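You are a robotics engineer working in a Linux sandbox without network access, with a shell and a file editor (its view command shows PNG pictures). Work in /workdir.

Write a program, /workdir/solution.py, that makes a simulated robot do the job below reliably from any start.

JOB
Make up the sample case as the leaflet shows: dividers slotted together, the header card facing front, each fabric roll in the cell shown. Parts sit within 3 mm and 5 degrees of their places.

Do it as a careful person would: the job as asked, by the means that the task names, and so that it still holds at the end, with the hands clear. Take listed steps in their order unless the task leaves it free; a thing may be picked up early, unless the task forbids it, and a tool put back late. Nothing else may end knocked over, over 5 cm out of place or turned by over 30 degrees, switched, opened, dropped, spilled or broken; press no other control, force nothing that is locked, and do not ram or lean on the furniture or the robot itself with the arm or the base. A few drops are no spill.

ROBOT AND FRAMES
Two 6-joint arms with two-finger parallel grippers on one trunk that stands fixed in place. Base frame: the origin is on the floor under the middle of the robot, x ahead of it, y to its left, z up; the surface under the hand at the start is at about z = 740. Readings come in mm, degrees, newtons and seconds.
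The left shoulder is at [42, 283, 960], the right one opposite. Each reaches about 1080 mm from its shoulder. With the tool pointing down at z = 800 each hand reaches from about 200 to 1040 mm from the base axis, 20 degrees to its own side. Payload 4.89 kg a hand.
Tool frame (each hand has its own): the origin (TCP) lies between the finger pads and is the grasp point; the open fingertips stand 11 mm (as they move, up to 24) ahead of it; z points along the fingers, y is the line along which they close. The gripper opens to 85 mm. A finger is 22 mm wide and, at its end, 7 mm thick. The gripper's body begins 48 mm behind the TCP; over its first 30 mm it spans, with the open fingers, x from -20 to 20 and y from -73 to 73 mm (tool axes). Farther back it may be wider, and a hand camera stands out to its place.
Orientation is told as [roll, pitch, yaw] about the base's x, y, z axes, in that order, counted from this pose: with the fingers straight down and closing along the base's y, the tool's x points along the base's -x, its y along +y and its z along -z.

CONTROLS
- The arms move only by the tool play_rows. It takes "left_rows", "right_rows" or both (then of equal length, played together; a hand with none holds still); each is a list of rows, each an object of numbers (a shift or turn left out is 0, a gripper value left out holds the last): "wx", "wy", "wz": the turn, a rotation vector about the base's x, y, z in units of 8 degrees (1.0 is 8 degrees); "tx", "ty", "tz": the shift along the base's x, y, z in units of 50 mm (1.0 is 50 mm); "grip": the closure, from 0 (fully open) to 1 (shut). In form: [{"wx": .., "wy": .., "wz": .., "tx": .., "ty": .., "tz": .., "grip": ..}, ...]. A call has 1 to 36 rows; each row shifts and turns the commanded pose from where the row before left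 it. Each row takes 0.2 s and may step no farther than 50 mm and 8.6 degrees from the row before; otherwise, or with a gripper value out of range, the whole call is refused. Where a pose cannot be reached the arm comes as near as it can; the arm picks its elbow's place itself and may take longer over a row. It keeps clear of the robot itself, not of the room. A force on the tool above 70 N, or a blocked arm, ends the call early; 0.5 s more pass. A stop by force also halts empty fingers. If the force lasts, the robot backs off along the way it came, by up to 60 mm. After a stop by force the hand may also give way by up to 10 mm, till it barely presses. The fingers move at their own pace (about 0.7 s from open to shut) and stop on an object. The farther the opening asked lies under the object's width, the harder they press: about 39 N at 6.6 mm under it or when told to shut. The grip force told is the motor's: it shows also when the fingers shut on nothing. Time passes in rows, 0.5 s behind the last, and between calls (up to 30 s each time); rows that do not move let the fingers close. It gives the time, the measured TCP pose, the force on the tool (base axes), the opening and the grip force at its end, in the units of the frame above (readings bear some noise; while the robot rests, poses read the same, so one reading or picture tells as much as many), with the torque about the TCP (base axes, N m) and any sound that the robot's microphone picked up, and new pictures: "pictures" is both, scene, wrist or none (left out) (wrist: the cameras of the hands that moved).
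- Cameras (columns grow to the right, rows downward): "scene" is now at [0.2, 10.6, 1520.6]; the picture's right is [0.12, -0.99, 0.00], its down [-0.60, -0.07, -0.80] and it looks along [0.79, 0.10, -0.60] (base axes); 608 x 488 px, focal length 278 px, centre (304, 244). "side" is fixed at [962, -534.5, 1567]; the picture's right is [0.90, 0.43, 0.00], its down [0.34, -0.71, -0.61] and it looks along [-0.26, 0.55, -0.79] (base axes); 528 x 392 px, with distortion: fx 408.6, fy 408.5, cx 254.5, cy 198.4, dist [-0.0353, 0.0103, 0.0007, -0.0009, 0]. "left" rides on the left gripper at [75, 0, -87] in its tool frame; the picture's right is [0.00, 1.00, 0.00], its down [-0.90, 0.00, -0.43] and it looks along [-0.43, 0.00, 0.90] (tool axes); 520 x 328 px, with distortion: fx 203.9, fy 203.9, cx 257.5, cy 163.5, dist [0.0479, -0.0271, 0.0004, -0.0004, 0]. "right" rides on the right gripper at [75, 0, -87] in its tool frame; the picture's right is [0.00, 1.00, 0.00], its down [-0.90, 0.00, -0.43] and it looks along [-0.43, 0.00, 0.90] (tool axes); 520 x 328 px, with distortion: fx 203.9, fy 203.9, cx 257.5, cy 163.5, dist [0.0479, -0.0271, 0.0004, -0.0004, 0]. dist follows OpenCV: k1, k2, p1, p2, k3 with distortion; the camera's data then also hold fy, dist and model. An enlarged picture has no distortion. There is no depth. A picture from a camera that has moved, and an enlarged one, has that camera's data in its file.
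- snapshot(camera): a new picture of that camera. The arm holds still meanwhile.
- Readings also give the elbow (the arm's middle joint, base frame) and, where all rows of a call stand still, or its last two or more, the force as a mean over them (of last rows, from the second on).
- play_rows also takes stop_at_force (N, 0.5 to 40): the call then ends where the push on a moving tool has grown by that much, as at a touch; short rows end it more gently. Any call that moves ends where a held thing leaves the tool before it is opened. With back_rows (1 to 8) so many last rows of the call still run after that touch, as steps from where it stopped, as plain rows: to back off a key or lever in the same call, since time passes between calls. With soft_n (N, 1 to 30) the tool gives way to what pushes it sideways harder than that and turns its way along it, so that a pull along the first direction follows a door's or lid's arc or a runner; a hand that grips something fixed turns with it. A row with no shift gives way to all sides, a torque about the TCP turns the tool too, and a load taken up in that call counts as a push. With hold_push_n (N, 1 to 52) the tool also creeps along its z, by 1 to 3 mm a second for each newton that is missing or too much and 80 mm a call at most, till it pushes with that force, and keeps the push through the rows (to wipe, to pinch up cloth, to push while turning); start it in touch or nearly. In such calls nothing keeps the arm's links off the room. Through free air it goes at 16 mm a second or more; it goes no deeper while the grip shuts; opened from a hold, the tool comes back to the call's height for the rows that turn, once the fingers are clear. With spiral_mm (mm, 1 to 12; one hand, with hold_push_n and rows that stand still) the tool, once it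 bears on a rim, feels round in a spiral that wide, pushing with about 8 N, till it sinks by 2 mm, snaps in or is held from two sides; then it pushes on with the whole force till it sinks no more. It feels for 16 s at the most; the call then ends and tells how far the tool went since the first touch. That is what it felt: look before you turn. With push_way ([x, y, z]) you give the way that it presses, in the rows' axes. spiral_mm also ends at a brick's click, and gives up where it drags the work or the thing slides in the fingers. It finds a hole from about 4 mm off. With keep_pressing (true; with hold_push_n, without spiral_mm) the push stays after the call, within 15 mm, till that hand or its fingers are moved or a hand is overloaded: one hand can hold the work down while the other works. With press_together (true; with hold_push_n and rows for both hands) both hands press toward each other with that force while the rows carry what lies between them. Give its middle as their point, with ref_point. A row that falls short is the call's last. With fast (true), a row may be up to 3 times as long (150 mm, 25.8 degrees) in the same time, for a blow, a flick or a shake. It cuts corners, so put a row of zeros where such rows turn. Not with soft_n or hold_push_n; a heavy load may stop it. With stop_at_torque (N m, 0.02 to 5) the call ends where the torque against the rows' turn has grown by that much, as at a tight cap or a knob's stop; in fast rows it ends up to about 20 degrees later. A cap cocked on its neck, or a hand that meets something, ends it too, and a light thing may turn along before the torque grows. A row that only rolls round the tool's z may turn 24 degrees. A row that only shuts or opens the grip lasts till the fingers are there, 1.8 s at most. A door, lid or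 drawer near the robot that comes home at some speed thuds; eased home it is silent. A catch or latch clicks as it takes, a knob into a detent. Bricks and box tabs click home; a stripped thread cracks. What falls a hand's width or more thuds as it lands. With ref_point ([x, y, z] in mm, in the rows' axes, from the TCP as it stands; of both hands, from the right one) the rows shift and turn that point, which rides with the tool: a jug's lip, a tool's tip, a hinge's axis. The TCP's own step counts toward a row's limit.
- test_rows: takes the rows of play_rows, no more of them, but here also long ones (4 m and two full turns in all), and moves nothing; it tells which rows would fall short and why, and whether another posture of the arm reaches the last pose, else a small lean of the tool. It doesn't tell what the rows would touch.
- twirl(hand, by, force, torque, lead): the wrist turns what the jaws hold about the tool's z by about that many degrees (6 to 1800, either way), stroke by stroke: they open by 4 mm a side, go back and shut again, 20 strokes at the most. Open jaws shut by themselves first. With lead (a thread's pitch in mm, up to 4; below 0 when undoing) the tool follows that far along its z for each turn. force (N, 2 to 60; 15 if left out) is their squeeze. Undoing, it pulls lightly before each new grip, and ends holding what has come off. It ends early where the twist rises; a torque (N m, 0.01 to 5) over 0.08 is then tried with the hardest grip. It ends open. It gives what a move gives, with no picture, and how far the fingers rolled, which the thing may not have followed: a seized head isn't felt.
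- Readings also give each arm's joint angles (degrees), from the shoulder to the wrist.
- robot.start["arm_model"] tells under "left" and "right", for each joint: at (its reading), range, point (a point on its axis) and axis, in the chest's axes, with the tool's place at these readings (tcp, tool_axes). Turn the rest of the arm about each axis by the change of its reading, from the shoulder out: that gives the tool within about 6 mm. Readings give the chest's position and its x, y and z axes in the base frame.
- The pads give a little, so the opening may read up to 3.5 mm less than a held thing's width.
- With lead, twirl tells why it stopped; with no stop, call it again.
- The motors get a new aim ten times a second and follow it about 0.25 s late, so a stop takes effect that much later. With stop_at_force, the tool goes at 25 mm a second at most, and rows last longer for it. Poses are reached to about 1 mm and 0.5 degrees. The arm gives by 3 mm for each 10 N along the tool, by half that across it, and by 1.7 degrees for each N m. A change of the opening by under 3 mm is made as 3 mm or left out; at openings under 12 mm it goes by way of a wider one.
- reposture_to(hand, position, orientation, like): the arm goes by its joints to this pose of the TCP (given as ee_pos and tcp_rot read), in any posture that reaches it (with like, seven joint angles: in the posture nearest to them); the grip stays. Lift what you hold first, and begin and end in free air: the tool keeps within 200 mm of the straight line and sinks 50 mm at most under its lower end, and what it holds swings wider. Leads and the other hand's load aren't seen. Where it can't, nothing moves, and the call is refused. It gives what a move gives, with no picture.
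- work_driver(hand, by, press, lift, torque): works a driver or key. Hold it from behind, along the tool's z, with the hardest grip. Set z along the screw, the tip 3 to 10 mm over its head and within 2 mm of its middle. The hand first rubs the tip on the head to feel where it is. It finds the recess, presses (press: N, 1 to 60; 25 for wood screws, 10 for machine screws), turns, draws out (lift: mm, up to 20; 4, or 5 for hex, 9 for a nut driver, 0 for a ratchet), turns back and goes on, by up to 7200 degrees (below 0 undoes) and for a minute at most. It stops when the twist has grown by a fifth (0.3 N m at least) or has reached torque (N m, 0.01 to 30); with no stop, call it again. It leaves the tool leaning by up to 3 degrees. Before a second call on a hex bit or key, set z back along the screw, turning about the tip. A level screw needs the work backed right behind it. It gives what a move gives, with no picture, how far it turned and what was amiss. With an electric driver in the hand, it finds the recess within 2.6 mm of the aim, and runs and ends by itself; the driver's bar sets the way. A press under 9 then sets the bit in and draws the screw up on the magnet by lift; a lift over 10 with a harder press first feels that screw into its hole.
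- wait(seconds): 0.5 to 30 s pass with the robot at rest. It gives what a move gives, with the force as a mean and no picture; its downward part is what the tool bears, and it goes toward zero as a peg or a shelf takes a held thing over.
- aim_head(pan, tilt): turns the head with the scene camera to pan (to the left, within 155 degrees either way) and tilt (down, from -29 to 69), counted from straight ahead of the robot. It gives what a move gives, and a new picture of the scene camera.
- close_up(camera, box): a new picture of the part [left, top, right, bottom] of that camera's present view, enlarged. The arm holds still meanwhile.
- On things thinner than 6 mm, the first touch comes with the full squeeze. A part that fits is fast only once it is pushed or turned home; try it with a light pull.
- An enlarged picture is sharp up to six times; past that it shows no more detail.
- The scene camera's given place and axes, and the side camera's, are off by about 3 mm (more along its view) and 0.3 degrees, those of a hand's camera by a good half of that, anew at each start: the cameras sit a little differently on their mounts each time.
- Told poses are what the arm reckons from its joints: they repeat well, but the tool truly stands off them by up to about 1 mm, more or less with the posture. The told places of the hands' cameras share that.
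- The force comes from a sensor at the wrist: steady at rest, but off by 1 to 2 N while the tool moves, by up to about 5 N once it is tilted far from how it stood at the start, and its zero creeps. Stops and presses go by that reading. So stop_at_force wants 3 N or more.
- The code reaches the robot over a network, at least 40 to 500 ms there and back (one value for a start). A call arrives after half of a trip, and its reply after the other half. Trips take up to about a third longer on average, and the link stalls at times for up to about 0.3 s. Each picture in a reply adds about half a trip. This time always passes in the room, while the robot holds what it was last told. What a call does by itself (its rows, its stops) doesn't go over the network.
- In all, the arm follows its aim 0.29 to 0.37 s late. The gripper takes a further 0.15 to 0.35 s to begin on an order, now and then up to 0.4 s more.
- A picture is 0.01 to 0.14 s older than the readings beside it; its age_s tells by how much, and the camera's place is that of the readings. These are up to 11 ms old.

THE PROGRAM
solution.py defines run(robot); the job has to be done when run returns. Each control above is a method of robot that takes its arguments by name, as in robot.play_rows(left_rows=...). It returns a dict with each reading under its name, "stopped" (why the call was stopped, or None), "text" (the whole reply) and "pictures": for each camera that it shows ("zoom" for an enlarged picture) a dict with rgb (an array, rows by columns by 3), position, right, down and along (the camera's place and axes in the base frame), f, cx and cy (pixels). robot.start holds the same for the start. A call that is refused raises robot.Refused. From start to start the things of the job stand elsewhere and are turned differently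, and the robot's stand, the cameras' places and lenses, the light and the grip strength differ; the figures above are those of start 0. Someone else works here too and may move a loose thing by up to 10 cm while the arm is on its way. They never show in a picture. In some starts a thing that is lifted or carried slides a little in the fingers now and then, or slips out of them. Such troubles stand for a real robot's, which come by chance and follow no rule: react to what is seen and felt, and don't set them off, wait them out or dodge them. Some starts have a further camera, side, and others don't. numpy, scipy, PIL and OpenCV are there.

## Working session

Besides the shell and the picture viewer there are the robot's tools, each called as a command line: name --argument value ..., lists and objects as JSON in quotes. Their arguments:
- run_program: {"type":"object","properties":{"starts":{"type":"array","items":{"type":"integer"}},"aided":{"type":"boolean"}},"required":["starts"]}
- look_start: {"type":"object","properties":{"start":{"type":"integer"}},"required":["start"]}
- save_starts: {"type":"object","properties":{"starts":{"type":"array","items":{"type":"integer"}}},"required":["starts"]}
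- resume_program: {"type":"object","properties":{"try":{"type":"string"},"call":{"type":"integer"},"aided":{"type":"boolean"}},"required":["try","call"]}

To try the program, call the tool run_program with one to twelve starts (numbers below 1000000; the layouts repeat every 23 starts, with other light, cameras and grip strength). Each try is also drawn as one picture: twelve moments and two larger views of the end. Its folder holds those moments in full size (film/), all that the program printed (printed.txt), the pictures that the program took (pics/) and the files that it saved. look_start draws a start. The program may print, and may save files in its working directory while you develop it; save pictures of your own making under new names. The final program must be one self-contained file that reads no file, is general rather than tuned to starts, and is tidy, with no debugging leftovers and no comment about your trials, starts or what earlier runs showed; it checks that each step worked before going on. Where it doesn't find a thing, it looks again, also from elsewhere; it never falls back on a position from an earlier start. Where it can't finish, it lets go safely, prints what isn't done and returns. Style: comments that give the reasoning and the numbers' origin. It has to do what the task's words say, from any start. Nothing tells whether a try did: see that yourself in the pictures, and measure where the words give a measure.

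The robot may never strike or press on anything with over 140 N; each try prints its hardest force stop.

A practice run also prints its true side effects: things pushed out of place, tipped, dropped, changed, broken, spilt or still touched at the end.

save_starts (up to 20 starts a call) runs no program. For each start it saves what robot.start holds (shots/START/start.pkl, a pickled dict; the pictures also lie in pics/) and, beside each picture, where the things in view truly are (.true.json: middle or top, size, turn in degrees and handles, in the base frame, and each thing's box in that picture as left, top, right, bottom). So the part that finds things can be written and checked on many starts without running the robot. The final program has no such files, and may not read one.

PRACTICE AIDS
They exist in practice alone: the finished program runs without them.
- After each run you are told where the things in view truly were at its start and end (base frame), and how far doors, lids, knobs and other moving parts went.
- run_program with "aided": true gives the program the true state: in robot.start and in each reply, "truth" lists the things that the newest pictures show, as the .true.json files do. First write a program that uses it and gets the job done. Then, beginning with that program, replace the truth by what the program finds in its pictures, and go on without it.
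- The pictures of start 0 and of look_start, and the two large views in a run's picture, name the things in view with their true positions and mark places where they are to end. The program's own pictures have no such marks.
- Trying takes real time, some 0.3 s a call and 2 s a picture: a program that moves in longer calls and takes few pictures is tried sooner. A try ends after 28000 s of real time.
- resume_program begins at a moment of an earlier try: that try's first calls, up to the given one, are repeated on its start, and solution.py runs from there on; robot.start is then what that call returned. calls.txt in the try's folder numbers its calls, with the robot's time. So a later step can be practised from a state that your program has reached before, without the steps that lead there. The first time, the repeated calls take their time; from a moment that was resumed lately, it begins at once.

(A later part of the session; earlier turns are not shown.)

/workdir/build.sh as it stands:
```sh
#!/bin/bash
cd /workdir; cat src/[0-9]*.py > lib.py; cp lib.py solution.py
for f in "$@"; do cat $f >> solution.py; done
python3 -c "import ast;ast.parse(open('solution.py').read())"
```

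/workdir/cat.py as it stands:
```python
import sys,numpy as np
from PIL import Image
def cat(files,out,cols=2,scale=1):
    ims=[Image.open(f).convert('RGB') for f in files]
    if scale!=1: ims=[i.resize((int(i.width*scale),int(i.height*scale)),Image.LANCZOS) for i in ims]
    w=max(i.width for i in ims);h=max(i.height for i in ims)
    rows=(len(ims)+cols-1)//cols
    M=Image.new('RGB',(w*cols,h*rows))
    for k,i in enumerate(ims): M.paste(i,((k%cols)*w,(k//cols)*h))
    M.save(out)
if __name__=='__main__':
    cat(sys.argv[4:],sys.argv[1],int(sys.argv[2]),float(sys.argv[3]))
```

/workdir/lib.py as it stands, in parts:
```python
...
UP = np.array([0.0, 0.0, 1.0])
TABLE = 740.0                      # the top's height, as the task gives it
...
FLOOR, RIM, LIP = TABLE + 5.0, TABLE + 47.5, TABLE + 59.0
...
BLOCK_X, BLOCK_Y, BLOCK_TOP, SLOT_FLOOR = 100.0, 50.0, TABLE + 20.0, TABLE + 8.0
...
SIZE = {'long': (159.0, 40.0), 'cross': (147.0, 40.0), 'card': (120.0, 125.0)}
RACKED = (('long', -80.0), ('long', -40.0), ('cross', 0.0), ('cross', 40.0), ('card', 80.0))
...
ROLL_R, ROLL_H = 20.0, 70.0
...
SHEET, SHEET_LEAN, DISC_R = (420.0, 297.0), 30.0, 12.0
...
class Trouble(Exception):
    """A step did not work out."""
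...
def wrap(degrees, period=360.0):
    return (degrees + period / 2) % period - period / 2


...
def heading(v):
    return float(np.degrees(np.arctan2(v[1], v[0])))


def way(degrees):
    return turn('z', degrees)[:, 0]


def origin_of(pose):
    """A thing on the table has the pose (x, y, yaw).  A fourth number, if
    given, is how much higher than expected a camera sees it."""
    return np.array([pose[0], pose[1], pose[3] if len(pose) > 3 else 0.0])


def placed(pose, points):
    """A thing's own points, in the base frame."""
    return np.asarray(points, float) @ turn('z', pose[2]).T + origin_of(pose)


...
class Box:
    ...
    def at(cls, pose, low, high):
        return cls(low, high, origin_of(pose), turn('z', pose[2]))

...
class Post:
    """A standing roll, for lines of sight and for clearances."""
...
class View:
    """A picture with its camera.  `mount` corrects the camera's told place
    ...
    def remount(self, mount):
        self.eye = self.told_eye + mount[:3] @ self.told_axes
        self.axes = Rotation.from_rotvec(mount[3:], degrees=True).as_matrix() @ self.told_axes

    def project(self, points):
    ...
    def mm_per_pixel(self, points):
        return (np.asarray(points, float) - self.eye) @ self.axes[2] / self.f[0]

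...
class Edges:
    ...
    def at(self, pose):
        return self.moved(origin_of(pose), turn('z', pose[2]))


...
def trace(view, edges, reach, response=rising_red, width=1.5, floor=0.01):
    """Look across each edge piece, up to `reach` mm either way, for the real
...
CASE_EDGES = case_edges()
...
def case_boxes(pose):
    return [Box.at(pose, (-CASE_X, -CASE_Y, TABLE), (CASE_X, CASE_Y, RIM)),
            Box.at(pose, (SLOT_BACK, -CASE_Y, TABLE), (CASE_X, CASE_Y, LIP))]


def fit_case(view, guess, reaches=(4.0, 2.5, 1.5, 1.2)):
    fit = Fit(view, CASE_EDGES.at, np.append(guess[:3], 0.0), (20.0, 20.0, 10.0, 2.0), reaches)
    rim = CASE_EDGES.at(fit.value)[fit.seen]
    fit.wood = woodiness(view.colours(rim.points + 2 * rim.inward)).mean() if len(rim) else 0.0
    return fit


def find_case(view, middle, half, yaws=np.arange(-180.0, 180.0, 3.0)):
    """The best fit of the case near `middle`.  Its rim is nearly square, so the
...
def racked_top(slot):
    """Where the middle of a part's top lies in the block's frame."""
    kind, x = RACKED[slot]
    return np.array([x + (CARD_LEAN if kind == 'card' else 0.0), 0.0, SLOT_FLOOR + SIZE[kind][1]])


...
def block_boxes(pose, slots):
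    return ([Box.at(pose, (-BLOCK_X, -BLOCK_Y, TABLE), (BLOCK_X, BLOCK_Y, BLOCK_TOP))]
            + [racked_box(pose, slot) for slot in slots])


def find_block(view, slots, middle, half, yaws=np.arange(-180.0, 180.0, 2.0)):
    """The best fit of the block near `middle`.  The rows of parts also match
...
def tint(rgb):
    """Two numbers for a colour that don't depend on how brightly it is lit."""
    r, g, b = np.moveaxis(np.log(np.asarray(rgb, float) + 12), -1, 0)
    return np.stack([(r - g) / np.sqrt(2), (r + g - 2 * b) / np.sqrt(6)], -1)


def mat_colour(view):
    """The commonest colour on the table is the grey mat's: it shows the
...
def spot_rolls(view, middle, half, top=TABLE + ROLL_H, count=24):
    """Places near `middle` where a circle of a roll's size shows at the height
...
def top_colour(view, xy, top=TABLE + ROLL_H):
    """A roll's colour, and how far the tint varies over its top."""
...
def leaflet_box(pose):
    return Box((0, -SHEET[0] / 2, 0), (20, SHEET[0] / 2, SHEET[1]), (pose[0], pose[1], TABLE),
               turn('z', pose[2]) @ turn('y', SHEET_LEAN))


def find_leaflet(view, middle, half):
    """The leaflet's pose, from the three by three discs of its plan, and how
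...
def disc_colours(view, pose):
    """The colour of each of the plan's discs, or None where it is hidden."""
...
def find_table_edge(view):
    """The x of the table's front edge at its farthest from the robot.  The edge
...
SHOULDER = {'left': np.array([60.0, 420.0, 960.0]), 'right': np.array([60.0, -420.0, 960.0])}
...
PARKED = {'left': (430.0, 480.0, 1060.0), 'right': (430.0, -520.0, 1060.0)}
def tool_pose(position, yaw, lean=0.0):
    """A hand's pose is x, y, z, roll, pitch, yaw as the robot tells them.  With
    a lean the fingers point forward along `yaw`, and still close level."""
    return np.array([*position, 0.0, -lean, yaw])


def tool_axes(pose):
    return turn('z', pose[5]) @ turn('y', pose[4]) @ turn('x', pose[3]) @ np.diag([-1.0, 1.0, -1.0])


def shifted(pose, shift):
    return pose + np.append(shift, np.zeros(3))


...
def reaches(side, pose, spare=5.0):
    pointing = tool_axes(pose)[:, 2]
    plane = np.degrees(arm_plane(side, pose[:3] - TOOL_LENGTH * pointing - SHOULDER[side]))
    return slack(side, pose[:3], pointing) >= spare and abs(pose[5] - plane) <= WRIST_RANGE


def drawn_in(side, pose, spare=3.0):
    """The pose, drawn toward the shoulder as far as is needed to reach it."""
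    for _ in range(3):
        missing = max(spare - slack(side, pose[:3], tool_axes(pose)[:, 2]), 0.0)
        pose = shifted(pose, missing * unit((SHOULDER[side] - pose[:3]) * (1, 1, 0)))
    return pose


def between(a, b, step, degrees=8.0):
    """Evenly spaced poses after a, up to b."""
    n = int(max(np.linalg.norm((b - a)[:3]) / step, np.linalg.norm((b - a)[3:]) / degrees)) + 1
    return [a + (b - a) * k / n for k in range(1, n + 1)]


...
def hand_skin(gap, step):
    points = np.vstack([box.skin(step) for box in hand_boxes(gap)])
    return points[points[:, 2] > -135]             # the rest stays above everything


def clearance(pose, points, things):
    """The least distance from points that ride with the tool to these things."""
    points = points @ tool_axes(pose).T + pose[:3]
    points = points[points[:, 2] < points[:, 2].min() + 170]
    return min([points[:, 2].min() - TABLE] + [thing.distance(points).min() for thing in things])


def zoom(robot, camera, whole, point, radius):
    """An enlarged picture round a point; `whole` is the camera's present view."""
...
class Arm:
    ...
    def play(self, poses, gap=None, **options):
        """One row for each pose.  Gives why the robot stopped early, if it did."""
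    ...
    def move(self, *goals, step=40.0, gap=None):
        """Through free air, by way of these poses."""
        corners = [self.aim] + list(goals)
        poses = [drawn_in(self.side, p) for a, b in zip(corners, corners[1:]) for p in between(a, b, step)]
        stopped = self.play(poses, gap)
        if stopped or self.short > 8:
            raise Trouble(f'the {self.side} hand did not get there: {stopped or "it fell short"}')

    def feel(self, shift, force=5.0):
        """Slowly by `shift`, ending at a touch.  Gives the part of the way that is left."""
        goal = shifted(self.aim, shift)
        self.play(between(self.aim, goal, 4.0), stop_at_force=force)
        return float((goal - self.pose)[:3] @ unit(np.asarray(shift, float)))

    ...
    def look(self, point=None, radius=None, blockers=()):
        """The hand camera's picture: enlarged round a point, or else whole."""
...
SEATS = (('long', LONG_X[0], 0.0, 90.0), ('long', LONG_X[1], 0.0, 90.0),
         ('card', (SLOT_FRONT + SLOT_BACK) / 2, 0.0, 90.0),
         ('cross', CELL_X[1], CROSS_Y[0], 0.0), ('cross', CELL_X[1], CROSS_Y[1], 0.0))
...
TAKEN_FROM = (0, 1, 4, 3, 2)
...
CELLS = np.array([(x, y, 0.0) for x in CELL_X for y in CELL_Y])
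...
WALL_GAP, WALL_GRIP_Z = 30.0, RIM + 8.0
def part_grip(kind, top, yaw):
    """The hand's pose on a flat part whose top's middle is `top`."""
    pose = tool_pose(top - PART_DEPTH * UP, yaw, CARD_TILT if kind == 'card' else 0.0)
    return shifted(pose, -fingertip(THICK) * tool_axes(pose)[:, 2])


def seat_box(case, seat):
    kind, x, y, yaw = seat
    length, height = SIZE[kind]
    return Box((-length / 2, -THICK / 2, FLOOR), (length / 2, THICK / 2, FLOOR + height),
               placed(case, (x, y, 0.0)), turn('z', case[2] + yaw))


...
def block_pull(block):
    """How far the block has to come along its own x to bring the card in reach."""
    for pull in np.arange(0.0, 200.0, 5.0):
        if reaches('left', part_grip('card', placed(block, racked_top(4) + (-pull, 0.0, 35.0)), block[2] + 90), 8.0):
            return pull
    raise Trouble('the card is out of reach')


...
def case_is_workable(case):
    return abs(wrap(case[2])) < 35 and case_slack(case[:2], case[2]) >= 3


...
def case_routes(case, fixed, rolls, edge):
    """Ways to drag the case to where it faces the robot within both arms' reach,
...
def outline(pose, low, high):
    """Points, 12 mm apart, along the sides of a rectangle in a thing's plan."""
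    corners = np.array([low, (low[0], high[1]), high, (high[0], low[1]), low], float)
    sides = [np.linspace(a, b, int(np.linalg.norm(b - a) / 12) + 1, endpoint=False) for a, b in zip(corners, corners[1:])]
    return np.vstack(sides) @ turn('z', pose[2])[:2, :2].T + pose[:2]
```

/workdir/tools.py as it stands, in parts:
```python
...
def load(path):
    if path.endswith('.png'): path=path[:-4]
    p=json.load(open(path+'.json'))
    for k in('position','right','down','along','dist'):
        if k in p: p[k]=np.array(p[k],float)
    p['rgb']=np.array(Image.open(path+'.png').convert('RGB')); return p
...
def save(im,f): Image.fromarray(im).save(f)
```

```bash
cd /workdir && cat > src/70_job.py <<'E'


# ---------------------------------------------------------------- the job

TRAVEL_Z = SLOT_FLOOR + SIZE['card'][1] + 18       # what moves across stays above the card


def calibrate(views, guess):
    """A hand camera's mount, and the case's pose, from pictures of the case that
    were taken with the wrist turned different ways.  The prior is the error of
    the mounts that the task gives."""
    x = np.append(guess[:3], np.zeros(6))
    for reach in (4.0, 2.5, 1.5, 1.2):
        edges, traces = CASE_EDGES.at(x[:3]), []
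        for view in views:
            view.remount(x[3:])
            px, normal, seen, found = trace(view, edges, reach)
            traces.append((px, normal * (found * view.mm_per_pixel(edges.points))[:, None], seen, found))

        def misses(x):
            points = CASE_EDGES.at(x[:3]).points
            for view in views:
                view.remount(x[3:])
            return np.array([((view.project(points) - t[0]) * t[1]).sum(1) for view, t in zip(views, traces)])

        x = least_squares(lambda x: np.append(misses(x) / 0.3, x[3:] / (2, 2, 2, 0.2, 0.2, 0.2)), x, loss='cauchy').x
    support = min((found & (np.abs(miss) < 0.8)).sum() / max(seen.sum(), 1)
                  for miss, (_, _, seen, found) in zip(misses(x), traces))
    return x[3:], np.append(x[:3], 0.0), support


class Job:
    def __init__(self, robot):
        self.robot = robot
        self.left, self.right = Arm(robot, 'left'), Arm(robot, 'right')
        self.head = None                           # the scene camera's whole view
        self.scene_shift = np.zeros(3)             # its error, once a hand has seen the case too
        self.case = self.block = self.leaflet = None
        self.racked = list(range(len(RACKED)))     # the block's slots that still hold a part
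        self.fitted = []                           # the seats that are done
        self.rolls = {}                            # cell: where its roll stands on the table
        self.filled = []                           # the cells that are done
        self.pulled = 0.0                          # how far the block has been drawn in

    # ------------------------------------------------------------ moving about

    def things(self, without=None):
        """All that a hand could hit or that could hide something."""
        found = case_boxes(self.case) + block_boxes(self.block, self.racked) + [leaflet_box(self.leaflet)]
        return found + self.contents() + [Post(xy) for cell, xy in self.rolls.items() if cell != without]

    def contents(self):
        return ([seat_box(self.case, seat) for seat in self.fitted]
                + [Post(placed(self.case, CELLS[cell]), FLOOR) for cell in self.filled])

    def travel(self, arm, goal, gap=None, hanging=25.0, level=TRAVEL_Z):
        """Up, across and down.  `hanging` is how far the fingers, or what they
        hold, reach under the TCP."""
        ends = [shifted(pose, max(level + hanging - pose[2], 0.0) * UP) for pose in (arm.aim, goal)]
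        near = np.linalg.norm((goal - arm.aim)[:2]) < 12 and np.abs(goal - arm.aim)[3:].max() < 8
        arm.move(*([] if near else ends), goal, gap=gap)

    def park(self, arm):
        goal = tool_pose(PARKED[arm.side], 0.0)
        if np.linalg.norm((arm.pose - goal)[:3]) > 10:
            self.travel(arm, goal)

    # ------------------------------------------------------------ looking

    def scene(self, point, radius):
        picture = zoom(self.robot, 'scene', self.head, np.array(point, float), radius)
        view = View(picture)
        view.remount(np.append(view.told_axes @ self.scene_shift, np.zeros(3)))
        return view

    def survey(self):
        """Finds everything on the table with the head's camera."""
        for arm in (self.left, self.right):
            self.park(arm)
        if self.head is None:
            self.head = View(self.robot.aim_head(pan=0, tilt=42)['pictures']['scene'])
        view = self.scene((800, 20, RIM), 440)
        middle = np.array([800.0, 30.0])
        self.edge = find_table_edge(view)
        self.leaflet, clear = find_leaflet(view, np.array([1080.0, -50.0]), 300)
        fit = find_case(view, middle, 260)
        self.case = fit.value
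        say('leaflet', self.leaflet, clear, 'edge', self.edge, 'case', fit.value, fit.support, fit.wood)
        if self.racked:
            fit = find_block(self.scene((800, 270, RIM), 260), self.racked, np.array([800.0, 270.0]), 230,
                             np.arange(-70.0, 71.0, 2.0))
            self.block = fit.value
            say('block', fit.value, fit.support, fit.agree)
        self.mat = mat_colour(view)
        discs = disc_colours(view, self.leaflet)
        view = self.scene((820, -130, TABLE + ROLL_H), 310)
        spots = spot_rolls(view, np.array([820.0, -110.0]), 360)
        say('spots', [round(s, 2) for _, s in spots[:12]])
        spots = [xy for xy, score in spots[:9]]
        tints = np.array([tint(top_colour(view, xy)[0] / self.mat * 90) for xy in spots])
        cost = np.array([np.zeros(len(spots)) if c is None else np.linalg.norm(tints - tint(c / self.mat * 90), axis=1)
                         for c in discs])
        cells, which = linear_sum_assignment(cost)
        self.rolls = {int(cell): spots[k] for cell, k in zip(cells, which)}
        self.tints = tints[which]
        say('rolls', self.rolls, cost[cells, which])

    def over_case(self, arm, yaw=None):
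        """A pose from which a hand's camera sees all of the case."""
        yaw = heading(origin_of(self.case) - SHOULDER[arm.side]) if yaw is None else yaw
        return drawn_in(arm.side, tool_pose(placed(self.case, (0, 0, 940.0)) - 15 * way(yaw), yaw), 8.0)

    def see_case(self, arm, blockers=()):
        """Measures the case from where the hand is.  Gives the picture, or None
        if the case is no longer near its place."""
        view = arm.look(placed(self.case, (0, 0, RIM)), 125, self.contents() + list(blockers))
        fit = fit_case(view, self.case)
        say('see_case', fit.value, fit.value[:3] - self.case[:3], 'support', fit.support, fit.good.sum(), fit.wood, fit.error)
        if fit.support < 0.6 or fit.error[:2].max() > 0.3:
            return None
        self.case = fit.value
        return view

    def first_look(self):
        """Sets the scene camera right by the left hand's view of the case."""
        self.travel(self.left, self.over_case(self.left), gap=85.0)
        view = self.left.look(placed(self.case, (0, 0, RIM)), 150)
        fit = find_case(view, self.case, 24, self.case[2] + np.arange(-6.0, 7.0, 2.0))
        shift = np.append(fit.value[:2] - self.case[:2], 0.0)
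        say('first', fit.value, shift, fit.support)
        if fit.support < 0.4 or np.linalg.norm(shift) > 20:
            raise Trouble('the case is not where it was seen')
        self.scene_shift += shift
        self.case, self.edge = fit.value, self.edge + shift[0]
        self.block, self.leaflet = self.block + shift, self.leaflet + shift
        self.rolls = {cell: xy + shift[:2] for cell, xy in self.rolls.items()}

    def calibrate(self, arm):
        outward, views = heading(origin_of(self.case) - SHOULDER[arm.side]), []
        for turned in np.array([135.0, 45.0, -45.0, -135.0]) * (-1 if arm is self.left else 1):
            self.travel(arm, self.over_case(arm, outward + turned), gap=85.0)
            views.append(arm.look(placed(self.case, (0, 0, RIM)), 125, self.contents()))
        mount, case, support = calibrate(views, fit_case(views[0], self.case, (8.0, 5.0, 3.0)).value)
        say('mount', arm.side, mount, case, support)
        if support < 0.6:
            raise Trouble('the case moved while it was looked at')
        arm.mount, self.case = mount, case

    # ------------------------------------------------------------ the case

    def drag_case(self):
        """Draws the case, by a wall, to where it faces the robot within reach."""
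        arm = self.left
        pull = block_pull(self.block) if 4 in self.racked else 0.0
        fixed = np.vstack([outline(self.block, (-BLOCK_X - pull, -80), (BLOCK_X + self.pulled, 80)),
                           outline(self.leaflet, (0, -SHEET[0] / 2), (10, SHEET[0] / 2))])
        rolls = np.array(list(self.rolls.values())).reshape(-1, 2)
        for wall, route in case_routes(self.case, fixed, rolls, self.edge):
            for turned in wall[2] + np.array([0.0, 180.0, -180.0, 360.0, -360.0]):
                poses = [tool_pose(placed(p, (*wall[:2], WALL_GRIP_Z)), p[2] + turned) for p in route]
                tall = block_boxes(self.block, self.racked) + [leaflet_box(self.leaflet)]
                if all(reaches('left', p, 2.0) and clearance(p, hand_skin(WALL_GAP, 8.0), tall) > 5 for p in poses):
                    break
            else:
                continue
            break
        else:
            raise Trouble('there is no room to bring the case within reach')
        say('route', wall, route[0], route[-1], len(route), turned)
        self.travel(arm, shifted(poses[0], 70 * UP), gap=WALL_GAP)
        planned = self.case
        if self.see_case(arm) is None or np.linalg.norm((self.case - planned)[:2]) > 6:
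            raise Trouble('the case has been moved')
        arm.move(shifted(poses[0], 25 * UP))
        if arm.feel(-25 * UP, 8.0) > 3:
            raise Trouble('the fingers met the rim')
        if not 8 < arm.grip(0.0) < 14:
            arm.grip(WALL_GAP)
            raise Trouble('the fingers missed the wall')
        # The lattice's corners are rounded off, and a row is half a step.
        smooth = ndimage.uniform_filter1d(np.array(poses[:1] + poses + poses[-1:]), 3, axis=0, mode='nearest')
        stopped = arm.play([p for a, b in zip(smooth, smooth[1:]) for p in between(a, b, 12.0, 7.0)])
        say('dragged', stopped, arm.force, arm.gap)
        arm.grip(WALL_GAP)
        self.case = np.append(route[-1][:2], wrap(route[-1][2]))
        arm.move(shifted(arm.aim, 70 * UP))
        fit = fit_case(arm.look(placed(self.case, (0, 0, RIM)), 125), self.case, (10.0, 6.0, 3.0, 2.0))
        say('after drag', fit.value, fit.value[:3] - self.case, fit.support)
        self.case = fit.value
E
cat > x_parts.py <<'E'


import pickle
np.set_printoptions(suppress=True, linewidth=200, precision=2)
def say(*a):
    print(*[np.round(x, 2) if isinstance(x, (float, np.floating)) else x for x in a])
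DATA = {}
def keep(name, view, arm, **more):
    DATA[name] = dict(view=view.__dict__ | dict(blockers=[], rgb=view.rgb.astype(np.uint8)), pose=arm.pose.copy(), gap=arm.gap, mount=arm.mount, **more)
    pickle.dump(DATA, open('data.pkl', 'wb'))

def run(robot):
    job = Job(robot)
    job.survey()
    job.first_look()
    if not case_is_workable(job.case):
        job.drag_case()
    job.calibrate(job.left)
    arm = job.left
    for n, (seat, slot) in enumerate(zip(SEATS, TAKEN_FROM)):
        kind = seat[0]
        grip = part_grip(kind, placed(job.block, racked_top(slot)), job.block[2] + 90)
        job.travel(arm, drawn_in('left', shifted(grip, 45 * UP)), gap=22.0)
        view = arm.look(placed(job.block, racked_top(slot) + (0, -20, 0)), 110)
        fit = find_block(view, job.racked, job.block, 16, job.block[2] + np.arange(-4.0, 5.0, 2.0))
        say('block', fit.value, fit.value - job.block, fit.support, fit.agree)
        job.block = fit.value
        keep(f'rack{n}', view, arm, block=job.block)
        grip = part_grip(kind, placed(job.block, racked_top(slot)), job.block[2] + 90)
        arm.move(shifted(grip, 22 * UP))
        say('left', arm.feel(-22 * UP), arm.pose - grip)
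        say('gap', arm.grip(0.0), arm.force, arm.pose - grip)
        pull = block_pull(job.block) if n == 0 else -job.pulled if n == 4 else 0
        if pull:
            arm.move(shifted(arm.aim, -pull * way(job.block[2])), step=12.0)
            job.pulled += pull; job.block = job.block - pull * way(job.block[2])
            say('pulled', pull, arm.force)
        arm.move(shifted(arm.aim, 25 * UP), step=12.0)
        job.racked.remove(slot)
        h = SIZE[kind][1]
        def above(z, back=0.0):
            return part_grip(kind, placed(job.case, (seat[1] + back, seat[2], z + h)), job.case[2] + seat[3])
        back = -3.0 if kind == 'card' else 0.0
        job.travel(arm, above(RIM + 22, back), hanging=h + 10, level=TRAVEL_Z if n < 2 or n > 2 else TABLE + ROLL_H + 20)
        view = job.see_case(arm)
        if view is None: return
        keep(f'hover{n}', view, arm, case=job.case)
        view = arm.look(arm.pose[:3] + tool_axes(arm.pose) @ (45, 0, 10), 45)
        keep(f'held{n}', view, arm, case=job.case)
        goal = above(RIM + 4, back)
        arm.move(goal)
        say('at hover', arm.pose - goal, arm.gap)
        if kind == 'card':
            arm.move(above(RIM + 4, 2.0), step=2.0)
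            say('at lip', arm.pose - above(RIM + 4, 2.0), arm.force)
        left = arm.feel(-(RIM + 4 - FLOOR + 3) * UP, 6.0)
        say(kind, 'inserted, left', left, arm.pose - above(FLOOR), arm.force)
        arm.grip(22.0)
        arm.move(shifted(arm.aim, 45 * UP))
        job.fitted.append(seat)
        view = job.see_case(arm)
        if view is None: return
        keep(f'done{n}', view, arm, case=job.case)
    job.park(arm)
    job.scene(placed(job.case, (0, 0, RIM)), 130)
E
./build.sh x_parts.py
```

```text
(no output)
```

run_program --starts '[26,29]'

```text
start 26: the program ran to its end; ended at 154 s after 91 calls; force stops 0; side effects: none; picture: runs/008_start26/film.png
truly, at the start (base frame, mm): sample case middle [852.0, 106.0, 769.0], turned -90.0 degrees; long divider middle [844.0, 379.0, 768.0], turned -123.0 degrees; cross divider middle [911.0, 335.0, 768.0], turned -123.0 degrees; long divider middle [877.0, 357.0, 768.0], turned -123.0 degrees; cross divider middle [944.0, 313.0, 768.0], turned -123.0 degrees; header card middle [975.0, 293.0, 810.0], turned -123.0 degrees; fabric roll middle [811.0, -133.0, 775.0], turned -86.0 degrees; fabric roll middle [883.0, -230.0, 775.0], turned -51.0 degrees; fabric roll middle [622.0, 56.0, 775.0], turned -98.0 degrees; fabric roll middle [896.0, -58.0, 775.0], turned -99.0 degrees; fabric roll middle [648.0, -190.0, 775.0], turned -40.0 degrees; fabric roll middle [988.0, -103.0, 775.0], turned -119.0 degrees; fabric roll middle [723.0, -130.0, 775.0], turned -95.0 degrees; fabric roll middle [812.0, -236.0, 775.0], turned -94.0 degrees; fabric roll middle [821.0, -51.0, 775.0], turned -89.0 degrees; slotted block middle [911.0, 335.0, 750.0], turned -123.0 degrees
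truly, at the end (base frame, mm): sample case middle [852.0, 107.0, 769.0], turned -90.0 degrees; long divider middle [871.0, 107.0, 767.0], turned -90.0 degrees; cross divider middle [847.0, 81.0, 767.0], turned 180.0 degrees; long divider middle [824.0, 107.0, 767.0], turned -90.0 degrees; cross divider middle [848.0, 133.0, 767.0], turned 180.0 degrees; header card middle [929.0, 107.0, 809.0], turned -90.0 degrees; fabric roll middle [811.0, -133.0, 775.0], turned -86.0 degrees; fabric roll middle [883.0, -230.0, 775.0], turned -51.0 degrees; fabric roll middle [622.0, 56.0, 775.0], turned -98.0 degrees; fabric roll middle [896.0, -58.0, 775.0], turned -99.0 degrees; fabric roll middle [648.0, -190.0, 775.0], turned -40.0 degrees; fabric roll middle [988.0, -103.0, 775.0], turned -119.0 degrees; fabric roll middle [723.0, -130.0, 775.0], turned -95.0 degrees; fabric roll middle [812.0, -236.0, 775.0], turned -94.0 degrees; fabric roll middle [821.0, -51.0, 775.0], turned -89.0 degrees
 -0.09 -0.16 -0.1   0.1   0.  ]
pulled 105.0 [ 2.5 -1.4  0.2]
see_case [852.07 105.75  -0.24   0.39] [-0.18 -0.29  0.01] support 0.99 255 1.0 [0.02 0.03 0.02 0.04]
at hover [-0.37  0.83  0.65 -0.1   0.    0.04] 2.9
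long inserted, left 39.55 [-0.27  0.33 36.55 -0.2  -0.3   0.04] [ 0.5 -0.6 -0.7]
see_case [851.95 106.37  -0.15   0.05] [-0.13  0.62  0.1 ] support 1.0 266 1.0 [0.02 0.03 0.02 0.05]
block [821.83 392.26 -33.  ] [-0.83  0.28  0.2 ] 0.7 1.0
left 0.44 [-0.18  0.25  0.44  0.1   0.3  -0.4 ]
gap 3.1 [ 1.1 -0.6  0.2] [-0.08  0.15  0.44  0.    0.2   0.  ]
see_case [851.81 106.55  -0.18   0.58] [-0.14  0.18 -0.03] support 0.99 253 1.0 [0.03 0.03 0.02 0.05]
at hover [ 0.49 -0.24 -0.04  0.1   0.4  -0.02] 2.9
long inserted, left 4.86 [ 0.39 -0.04  1.86  0.1   0.3  -0.02] [ 0.2 -0.2  0.8]
see_case [852.16 106.57  -0.14   0.47] [0.35 0.02 0.04] support 1.0 254 1.0 [0.03 0.03 0.02 0.04]
block [821.21 393.4  -32.82] [-0.62  1.14  0.18] 0.75 1.0
left 0.22 [-0.08 -0.05  0.22  0.2   0.1  -0.28]
gap 3.1 [ 1.9 -1.   0.6] [ 0.52 -0.15  0.52 -0.3   0.1  -0.48]
see_case [851.59 107.06  -0.12  -0.06] [-0.57  0.48  0.02] support 0.94 213 0.94 [0.04 0.03 0.03 0.08]
at hover [-0.31  0.41  0.38 -0.1   0.   -0.18] 2.9
at lip [-0.41  0.42 -0.02  0.1  -0.1  -0.08] [-0.3  0.4 -0.1]
card inserted, left 5.48 [ 1.19  0.41  2.48 -0.1   0.1  -0.18] [0.6 0.3 0.9]
see_case [851.76 107.17  -0.17  -0.11] [ 0.16  0.12 -0.04] support 1.0 251 1.0 [0.03 0.03 0.02 0.07]
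block [817.43 394.62 -32.79] [-3.78  1.21  0.03] 0.82 1.0
left -0.06 [ 1.04 -0.25 -0.06  0.1  -0.1   0.19]
gap 2.9 [ 0.2 -0.3  0. ] [ 0.94 -0.15 -0.36  0.1  -0.1   0.19]
see_case [851.61 106.96  -0.11  -0.02] [-0.15 -0.22  0.05] support 0.96 221 1.0 [0.03 0.03 0.02 0.05]
at hover [ 0.94  0.23  0.06  0.2  -0.1   0.01] 2.9
cross inserted, left 4.66 [ 0.94 -0.37  1.66  0.2  -0.1   0.01] [ 0.  -0.1  0.9]
see_case [851.56 106.92  -0.18  -0.28] [-0.05 -0.04 -0.07] support 0.94 207 1.0 [0.03 0.03 0.02 0.05]
block [817.81 394.66 -32.83] [ 0.38  0.04 -0.04] 0.67 1.0
left -0.36 [-0.81  0.44 -0.36  0.1  -0.1   0.13]
gap 2.9 [ 1.4 -0.7  0.7] [-0.51  0.24 -0.26  0.   -0.1   0.03]
pulled -105.0 [-0.7  0.8  0.4]
see_case [851.43 107.19  -0.15   0.05] [-0.13  0.28  0.03] support 0.95 221 1.0 [0.03 0.03 0.02 0.05]
at hover [ 0.14  1.29 -0.11 -0.3   0.2   0.25] 2.9
cross inserted, left 44.89 [ 0.14  1.29 41.89 -0.3   0.2   0.25] [0.4 0.  0.5]
see_case [851.65 107.17  -0.14  -0.04] [ 0.22 -0.03  0.01] support 0.96 234 1.0 [0.03 0.03 0.02 0.05]

start 29: the program crashed; ended at 92 s after 45 calls; force stops 0; side effects: none; picture: runs/008_start29/film.png
truly, at the start (base frame, mm): sample case middle [818.0, -58.0, 769.0], turned 85.0 degrees; long divider middle [744.0, 189.0, 768.0], turned -114.0 degrees; cross divider middle [816.0, 156.0, 768.0], turned -114.0 degrees; long divider middle [780.0, 172.0, 768.0], turned -114.0 degrees; cross divider middle [853.0, 139.0, 768.0], turned -114.0 degrees; header card middle [887.0, 124.0, 810.0], turned -114.0 degrees; fabric roll middle [839.0, -283.0, 775.0], turned -87.0 degrees; fabric roll middle [1022.0, -294.0, 775.0], turned -35.0 degrees; fabric roll middle [756.0, -199.0, 775.0], turned -71.0 degrees;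 fabric roll middle [921.0, -198.0, 775.0], turned -83.0 degrees; fabric roll middle [746.0, -340.0, 775.0], turned -140.0 degrees; fabric roll middle [938.0, -311.0, 775.0], turned 13.0 degrees; fabric roll middle [672.0, -196.0, 775.0], turned -61.0 degrees; fabric roll middle [839.0, -353.0, 775.0], turned -72.0 degrees; fabric roll middle [823.0, -207.0, 775.0], turned -107.0 degrees; slotted block middle [816.0, 156.0, 750.0], turned -114.0 degrees
truly, at the end (base frame, mm): sample case middle [745.0, -60.0, 769.0], turned -65.0 degrees; long divider middle [761.0, -51.0, 767.0], turned -65.0 degrees; cross divider middle [816.0, 156.0, 768.0], turned -114.0 degrees; long divider middle [780.0, 173.0, 768.0], turned -114.0 degrees; cross divider middle [853.0, 139.0, 768.0], turned -114.0 degrees; header card middle [886.0, 124.0, 810.0], turned -114.0 degrees; fabric roll middle [839.0, -283.0, 775.0], turned -87.0 degrees; fabric roll middle [1022.0, -294.0, 775.0], turned -35.0 degrees; fabric roll middle [756.0, -199.0, 775.0], turned -71.0 degrees; fabric roll middle [921.0, -198.0, 775.0], turned -83.0 degrees; fabric roll middle [746.0, -340.0, 775.0], turned -140.0 degrees; fabric roll middle [938.0, -311.0, 775.0], turned 13.0 degrees; fabric roll middle [672.0, -196.0, 775.0], turned -61.0 degrees; fabric roll middle [839.0, -353.0, 775.0], turned -72.0 degrees; fabric roll middle [823.0, -207.0, 775.0], turned -107.0 degrees; slotted block middle [816.0, 156.0, 750.0], turned -114.0 degrees
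leaflet [1024.66   49.51    4.  ] 0.92 edge 619.0 case [821.45 -54.02 174.54  -1.29] 0.94 1.0
block [821.74 159.88 -25.03] 0.92 0.72
spots [0.96, 0.95, 0.93, 0.92, 0.92, 0.92, 0.91, 0.89, 0.87, 0.59, 0.57, 0.56]
rolls {0: array([ 837.75, -279.75]), 1: array([1021.5, -291. ]), 2: array([ 756.5, -193.5]), 3: array([ 921.5 , -194.75]), 4: array([ 744.  , -334.75]), 5: array([ 937.75, -307.25]), 6: array([ 671.5, -191. ]), 7: array([ 837.75, -348.5 ]), 8: array([ 822.75, -203.5 ])} [0.05 0.04 0.06 0.51 0.05 0.06 0.16 0.1  0.27]
first [817.45 -59.75 174.81   0.48] [-4.   -5.72  0.  ] 0.97
route (-5.0, -80.5, 0.0) [817.45 -59.75 174.81] [745.45 -59.75  24.81] 29 -180.0
see_case [818.25 -59.85 174.78   0.86] [ 0.8  -0.1  -0.03] support 0.95 276 1.0 [0.02 0.04 0.02 0.05]
dragged None [-0.5  0.5  0.2] 11.2
after drag [743.45 -57.93  24.91   0.61] [-2.    1.82  0.1 ] 0.99
mount left [ 1.82 -1.83  0.1   0.1  -0.03  0.03] [745.4  -59.6   24.95   0.  ] 0.96
block [816.82 155.35 -24.52] [-0.92  1.2   0.51] 0.76 0.94
left -0.16 [-0.44  0.34 -0.16 -0.2   0.    0.02]
gap 2.8 [0.3 0.1 0.3] [-0.44  0.34 -0.16 -0.2   0.    0.02]
see_case [745.05 -59.83  25.     0.35] [-0.35 -0.22  0.05] support 0.93 243 1.0 [0.03 0.03 0.02 0.05]
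at hover [-0.21  0.81  0.09  0.2   0.1  -0.2 ] 2.8
long inserted, left 4.39 [ 0.19  0.31  1.39  0.1   0.   -0.2 ] [ 0.3 -0.3  1. ]
see_case [744.84 -59.78  25.     0.31] [-0.2   0.05  0.  ] support 0.95 241 1.0 [0.03 0.03 0.03 0.04]
block [816.71 155.63 -24.47] [-0.11  0.28  0.05] 0.81 0.96
left -0.26 [-0.5   0.2  -0.26 -0.1  -0.3   0.17]
gap 2.8 [ 0.5 -0.6  0.1] [-0.4   0.2  -0.36 -0.1  -0.3   0.17]
Traceback (most recent call last):
  File "solution.py", line 1173, in run
    arm.move(shifted(arm.aim, 25 * UP), step=12.0)
    ~~~~~~~~^^^^^^^^^^^^^^^^^^^^^^^^^^^^^^^^^^^^^^
  File "solution.py", line 770, in move
    raise Trouble(f'the {self.side} hand did not get there: {stopped or "it fell short"}')
<run_path>.Trouble: the left hand did not get there: stopped in row 3 (left hand): the held thing left the tool; the commanded pose is now the measured one
```

```bash
cd /workdir
cat > dv.py <<'E'
from lib import *
import pickle
from PIL import Image
np.set_printoptions(suppress=True,linewidth=200,precision=2)
def mkview(d):
    v=View.__new__(View); v.__dict__.update(d['view']); v.rgb=v.rgb.astype(np.float32); return v
def loadrun(r): return pickle.load(open(f'runs/{r}/data.pkl','rb'))
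def dump(v,f,pts=None,scale=1):
    im=cv2.resize(v.rgb.astype(np.uint8),None,fx=scale,fy=scale,interpolation=cv2.INTER_CUBIC)
    if pts is not None:
        for p in (v.project(pts)+0.5)*scale-0.5: cv2.circle(im,(int(round(p[0])),int(round(p[1]))),1,(0,255,255),-1)
    Image.fromarray(im).save(f)
E
python3 - <<'E'
from dv import *
D=loadrun('008_start26')
i=0
for n in (0,2,3):
    for k in('rack','hover','held'):
        dump(mkview(D[k+str(n)]),f'v/t{i}.png'); i+=1
E
python3 cat.py v/a.png 3 1.2 v/t[0-8].png; head -c 1500 runs/008_start26/printed.txt; tail -n 12 runs/008_start29/calls.txt | cut -c1-250
```

```text
leaflet [1067.  109.    0.] 0.92 edge 577.0 case [861.21 102.11  -0.2    1.16] 0.99 1.0
block [920.58 331.61 -33.13] 0.91 0.96
spots [0.96, 0.93, 0.92, 0.92, 0.91, 0.89, 0.89, 0.88, 0.87, 0.68, 0.6, 0.58]
rolls {0: array([ 821.5 , -137.25]), 1: array([ 895.25, -233.5 ]), 2: array([630.25,  51.5 ]), 3: array([906.5 , -62.25]), 4: array([ 657.75, -194.75]), 5: array([ 999., -106.]), 6: array([ 731.5, -133.5]), 7: array([ 822.75, -239.75]), 8: array([830.25, -54.75])} [0.04 0.02 0.04 0.08 0.04 0.03 0.06 0.05 0.06]
first [850.18 104.54  -0.31   2.06] [-11.03   2.43   0.  ] 1.0
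mount left [ 1.85 -0.46  2.09  0.15 -0.08  0.06] [852.26 106.04  -0.25   0.  ] 0.99
block [910.52 334.48 -33.2 ] [ 0.97  0.44 -0.07] 0.68 1.0
left -0.16 [-0.68  0.01 -0.16 -0.1   0.1   0.  ]
gap 2.9 [ 0.6 -0.5  0.2] [-0.68 -0.09 -0.16 -0.1   0.1   0.  ]
pulled 105.0 [ 2.5 -1.4  0.2]
see_case [852.07 105.75  -0.24   0.39] [-0.18 -0.29  0.01] support 0.99 255 1.0 [0.02 0.03 0.02 0.04]
at hover [-0.37  0.83  0.65 -0.1   0.    0.04] 2.9
long inserted, left 39.55 [-0.27  0.33 36.55 -0.2  -0.3   0.04] [ 0.5 -0.6 -0.7]
see_case [851.95 106.37  -0.15   0.05] [-0.13  0.62  0.1 ] support 1.0 266 1.0 [0.02 0.03 0.02 0.05]
block [821.83 392.26 -33.  ] [-0.83  0.28  0.2 ] 0.7 1.0
left 0.44 [-0.18  0.25  0.44  0.1   0.3  -0.4 ]
gap 3.1 [ 1.1 -0.6  0.2] [-0.08  0.15  0.44  0.    0.2   0.  ]
see_case [851.81 106.55  -0.18   0.58] [-0.14  0.18 -0.03] support 0.99 253 1.0 [0.03 0.03 0.02 0.05]
at hover [ 0.49 -0.24 -0.04  0.34 74.0 s close_up
35 75.1 s play_rows
36 78.7 s play_rows
37 80.3 s play_rows
38 81.5 s play_rows
39 81.7 s close_up
40 84.8 s play_rows
41 84.9 s close_up
42 86.3 s play_rows
43 88.3 s play_rows
44 90.0 s play_rows
45 91.6 s play_rows
```

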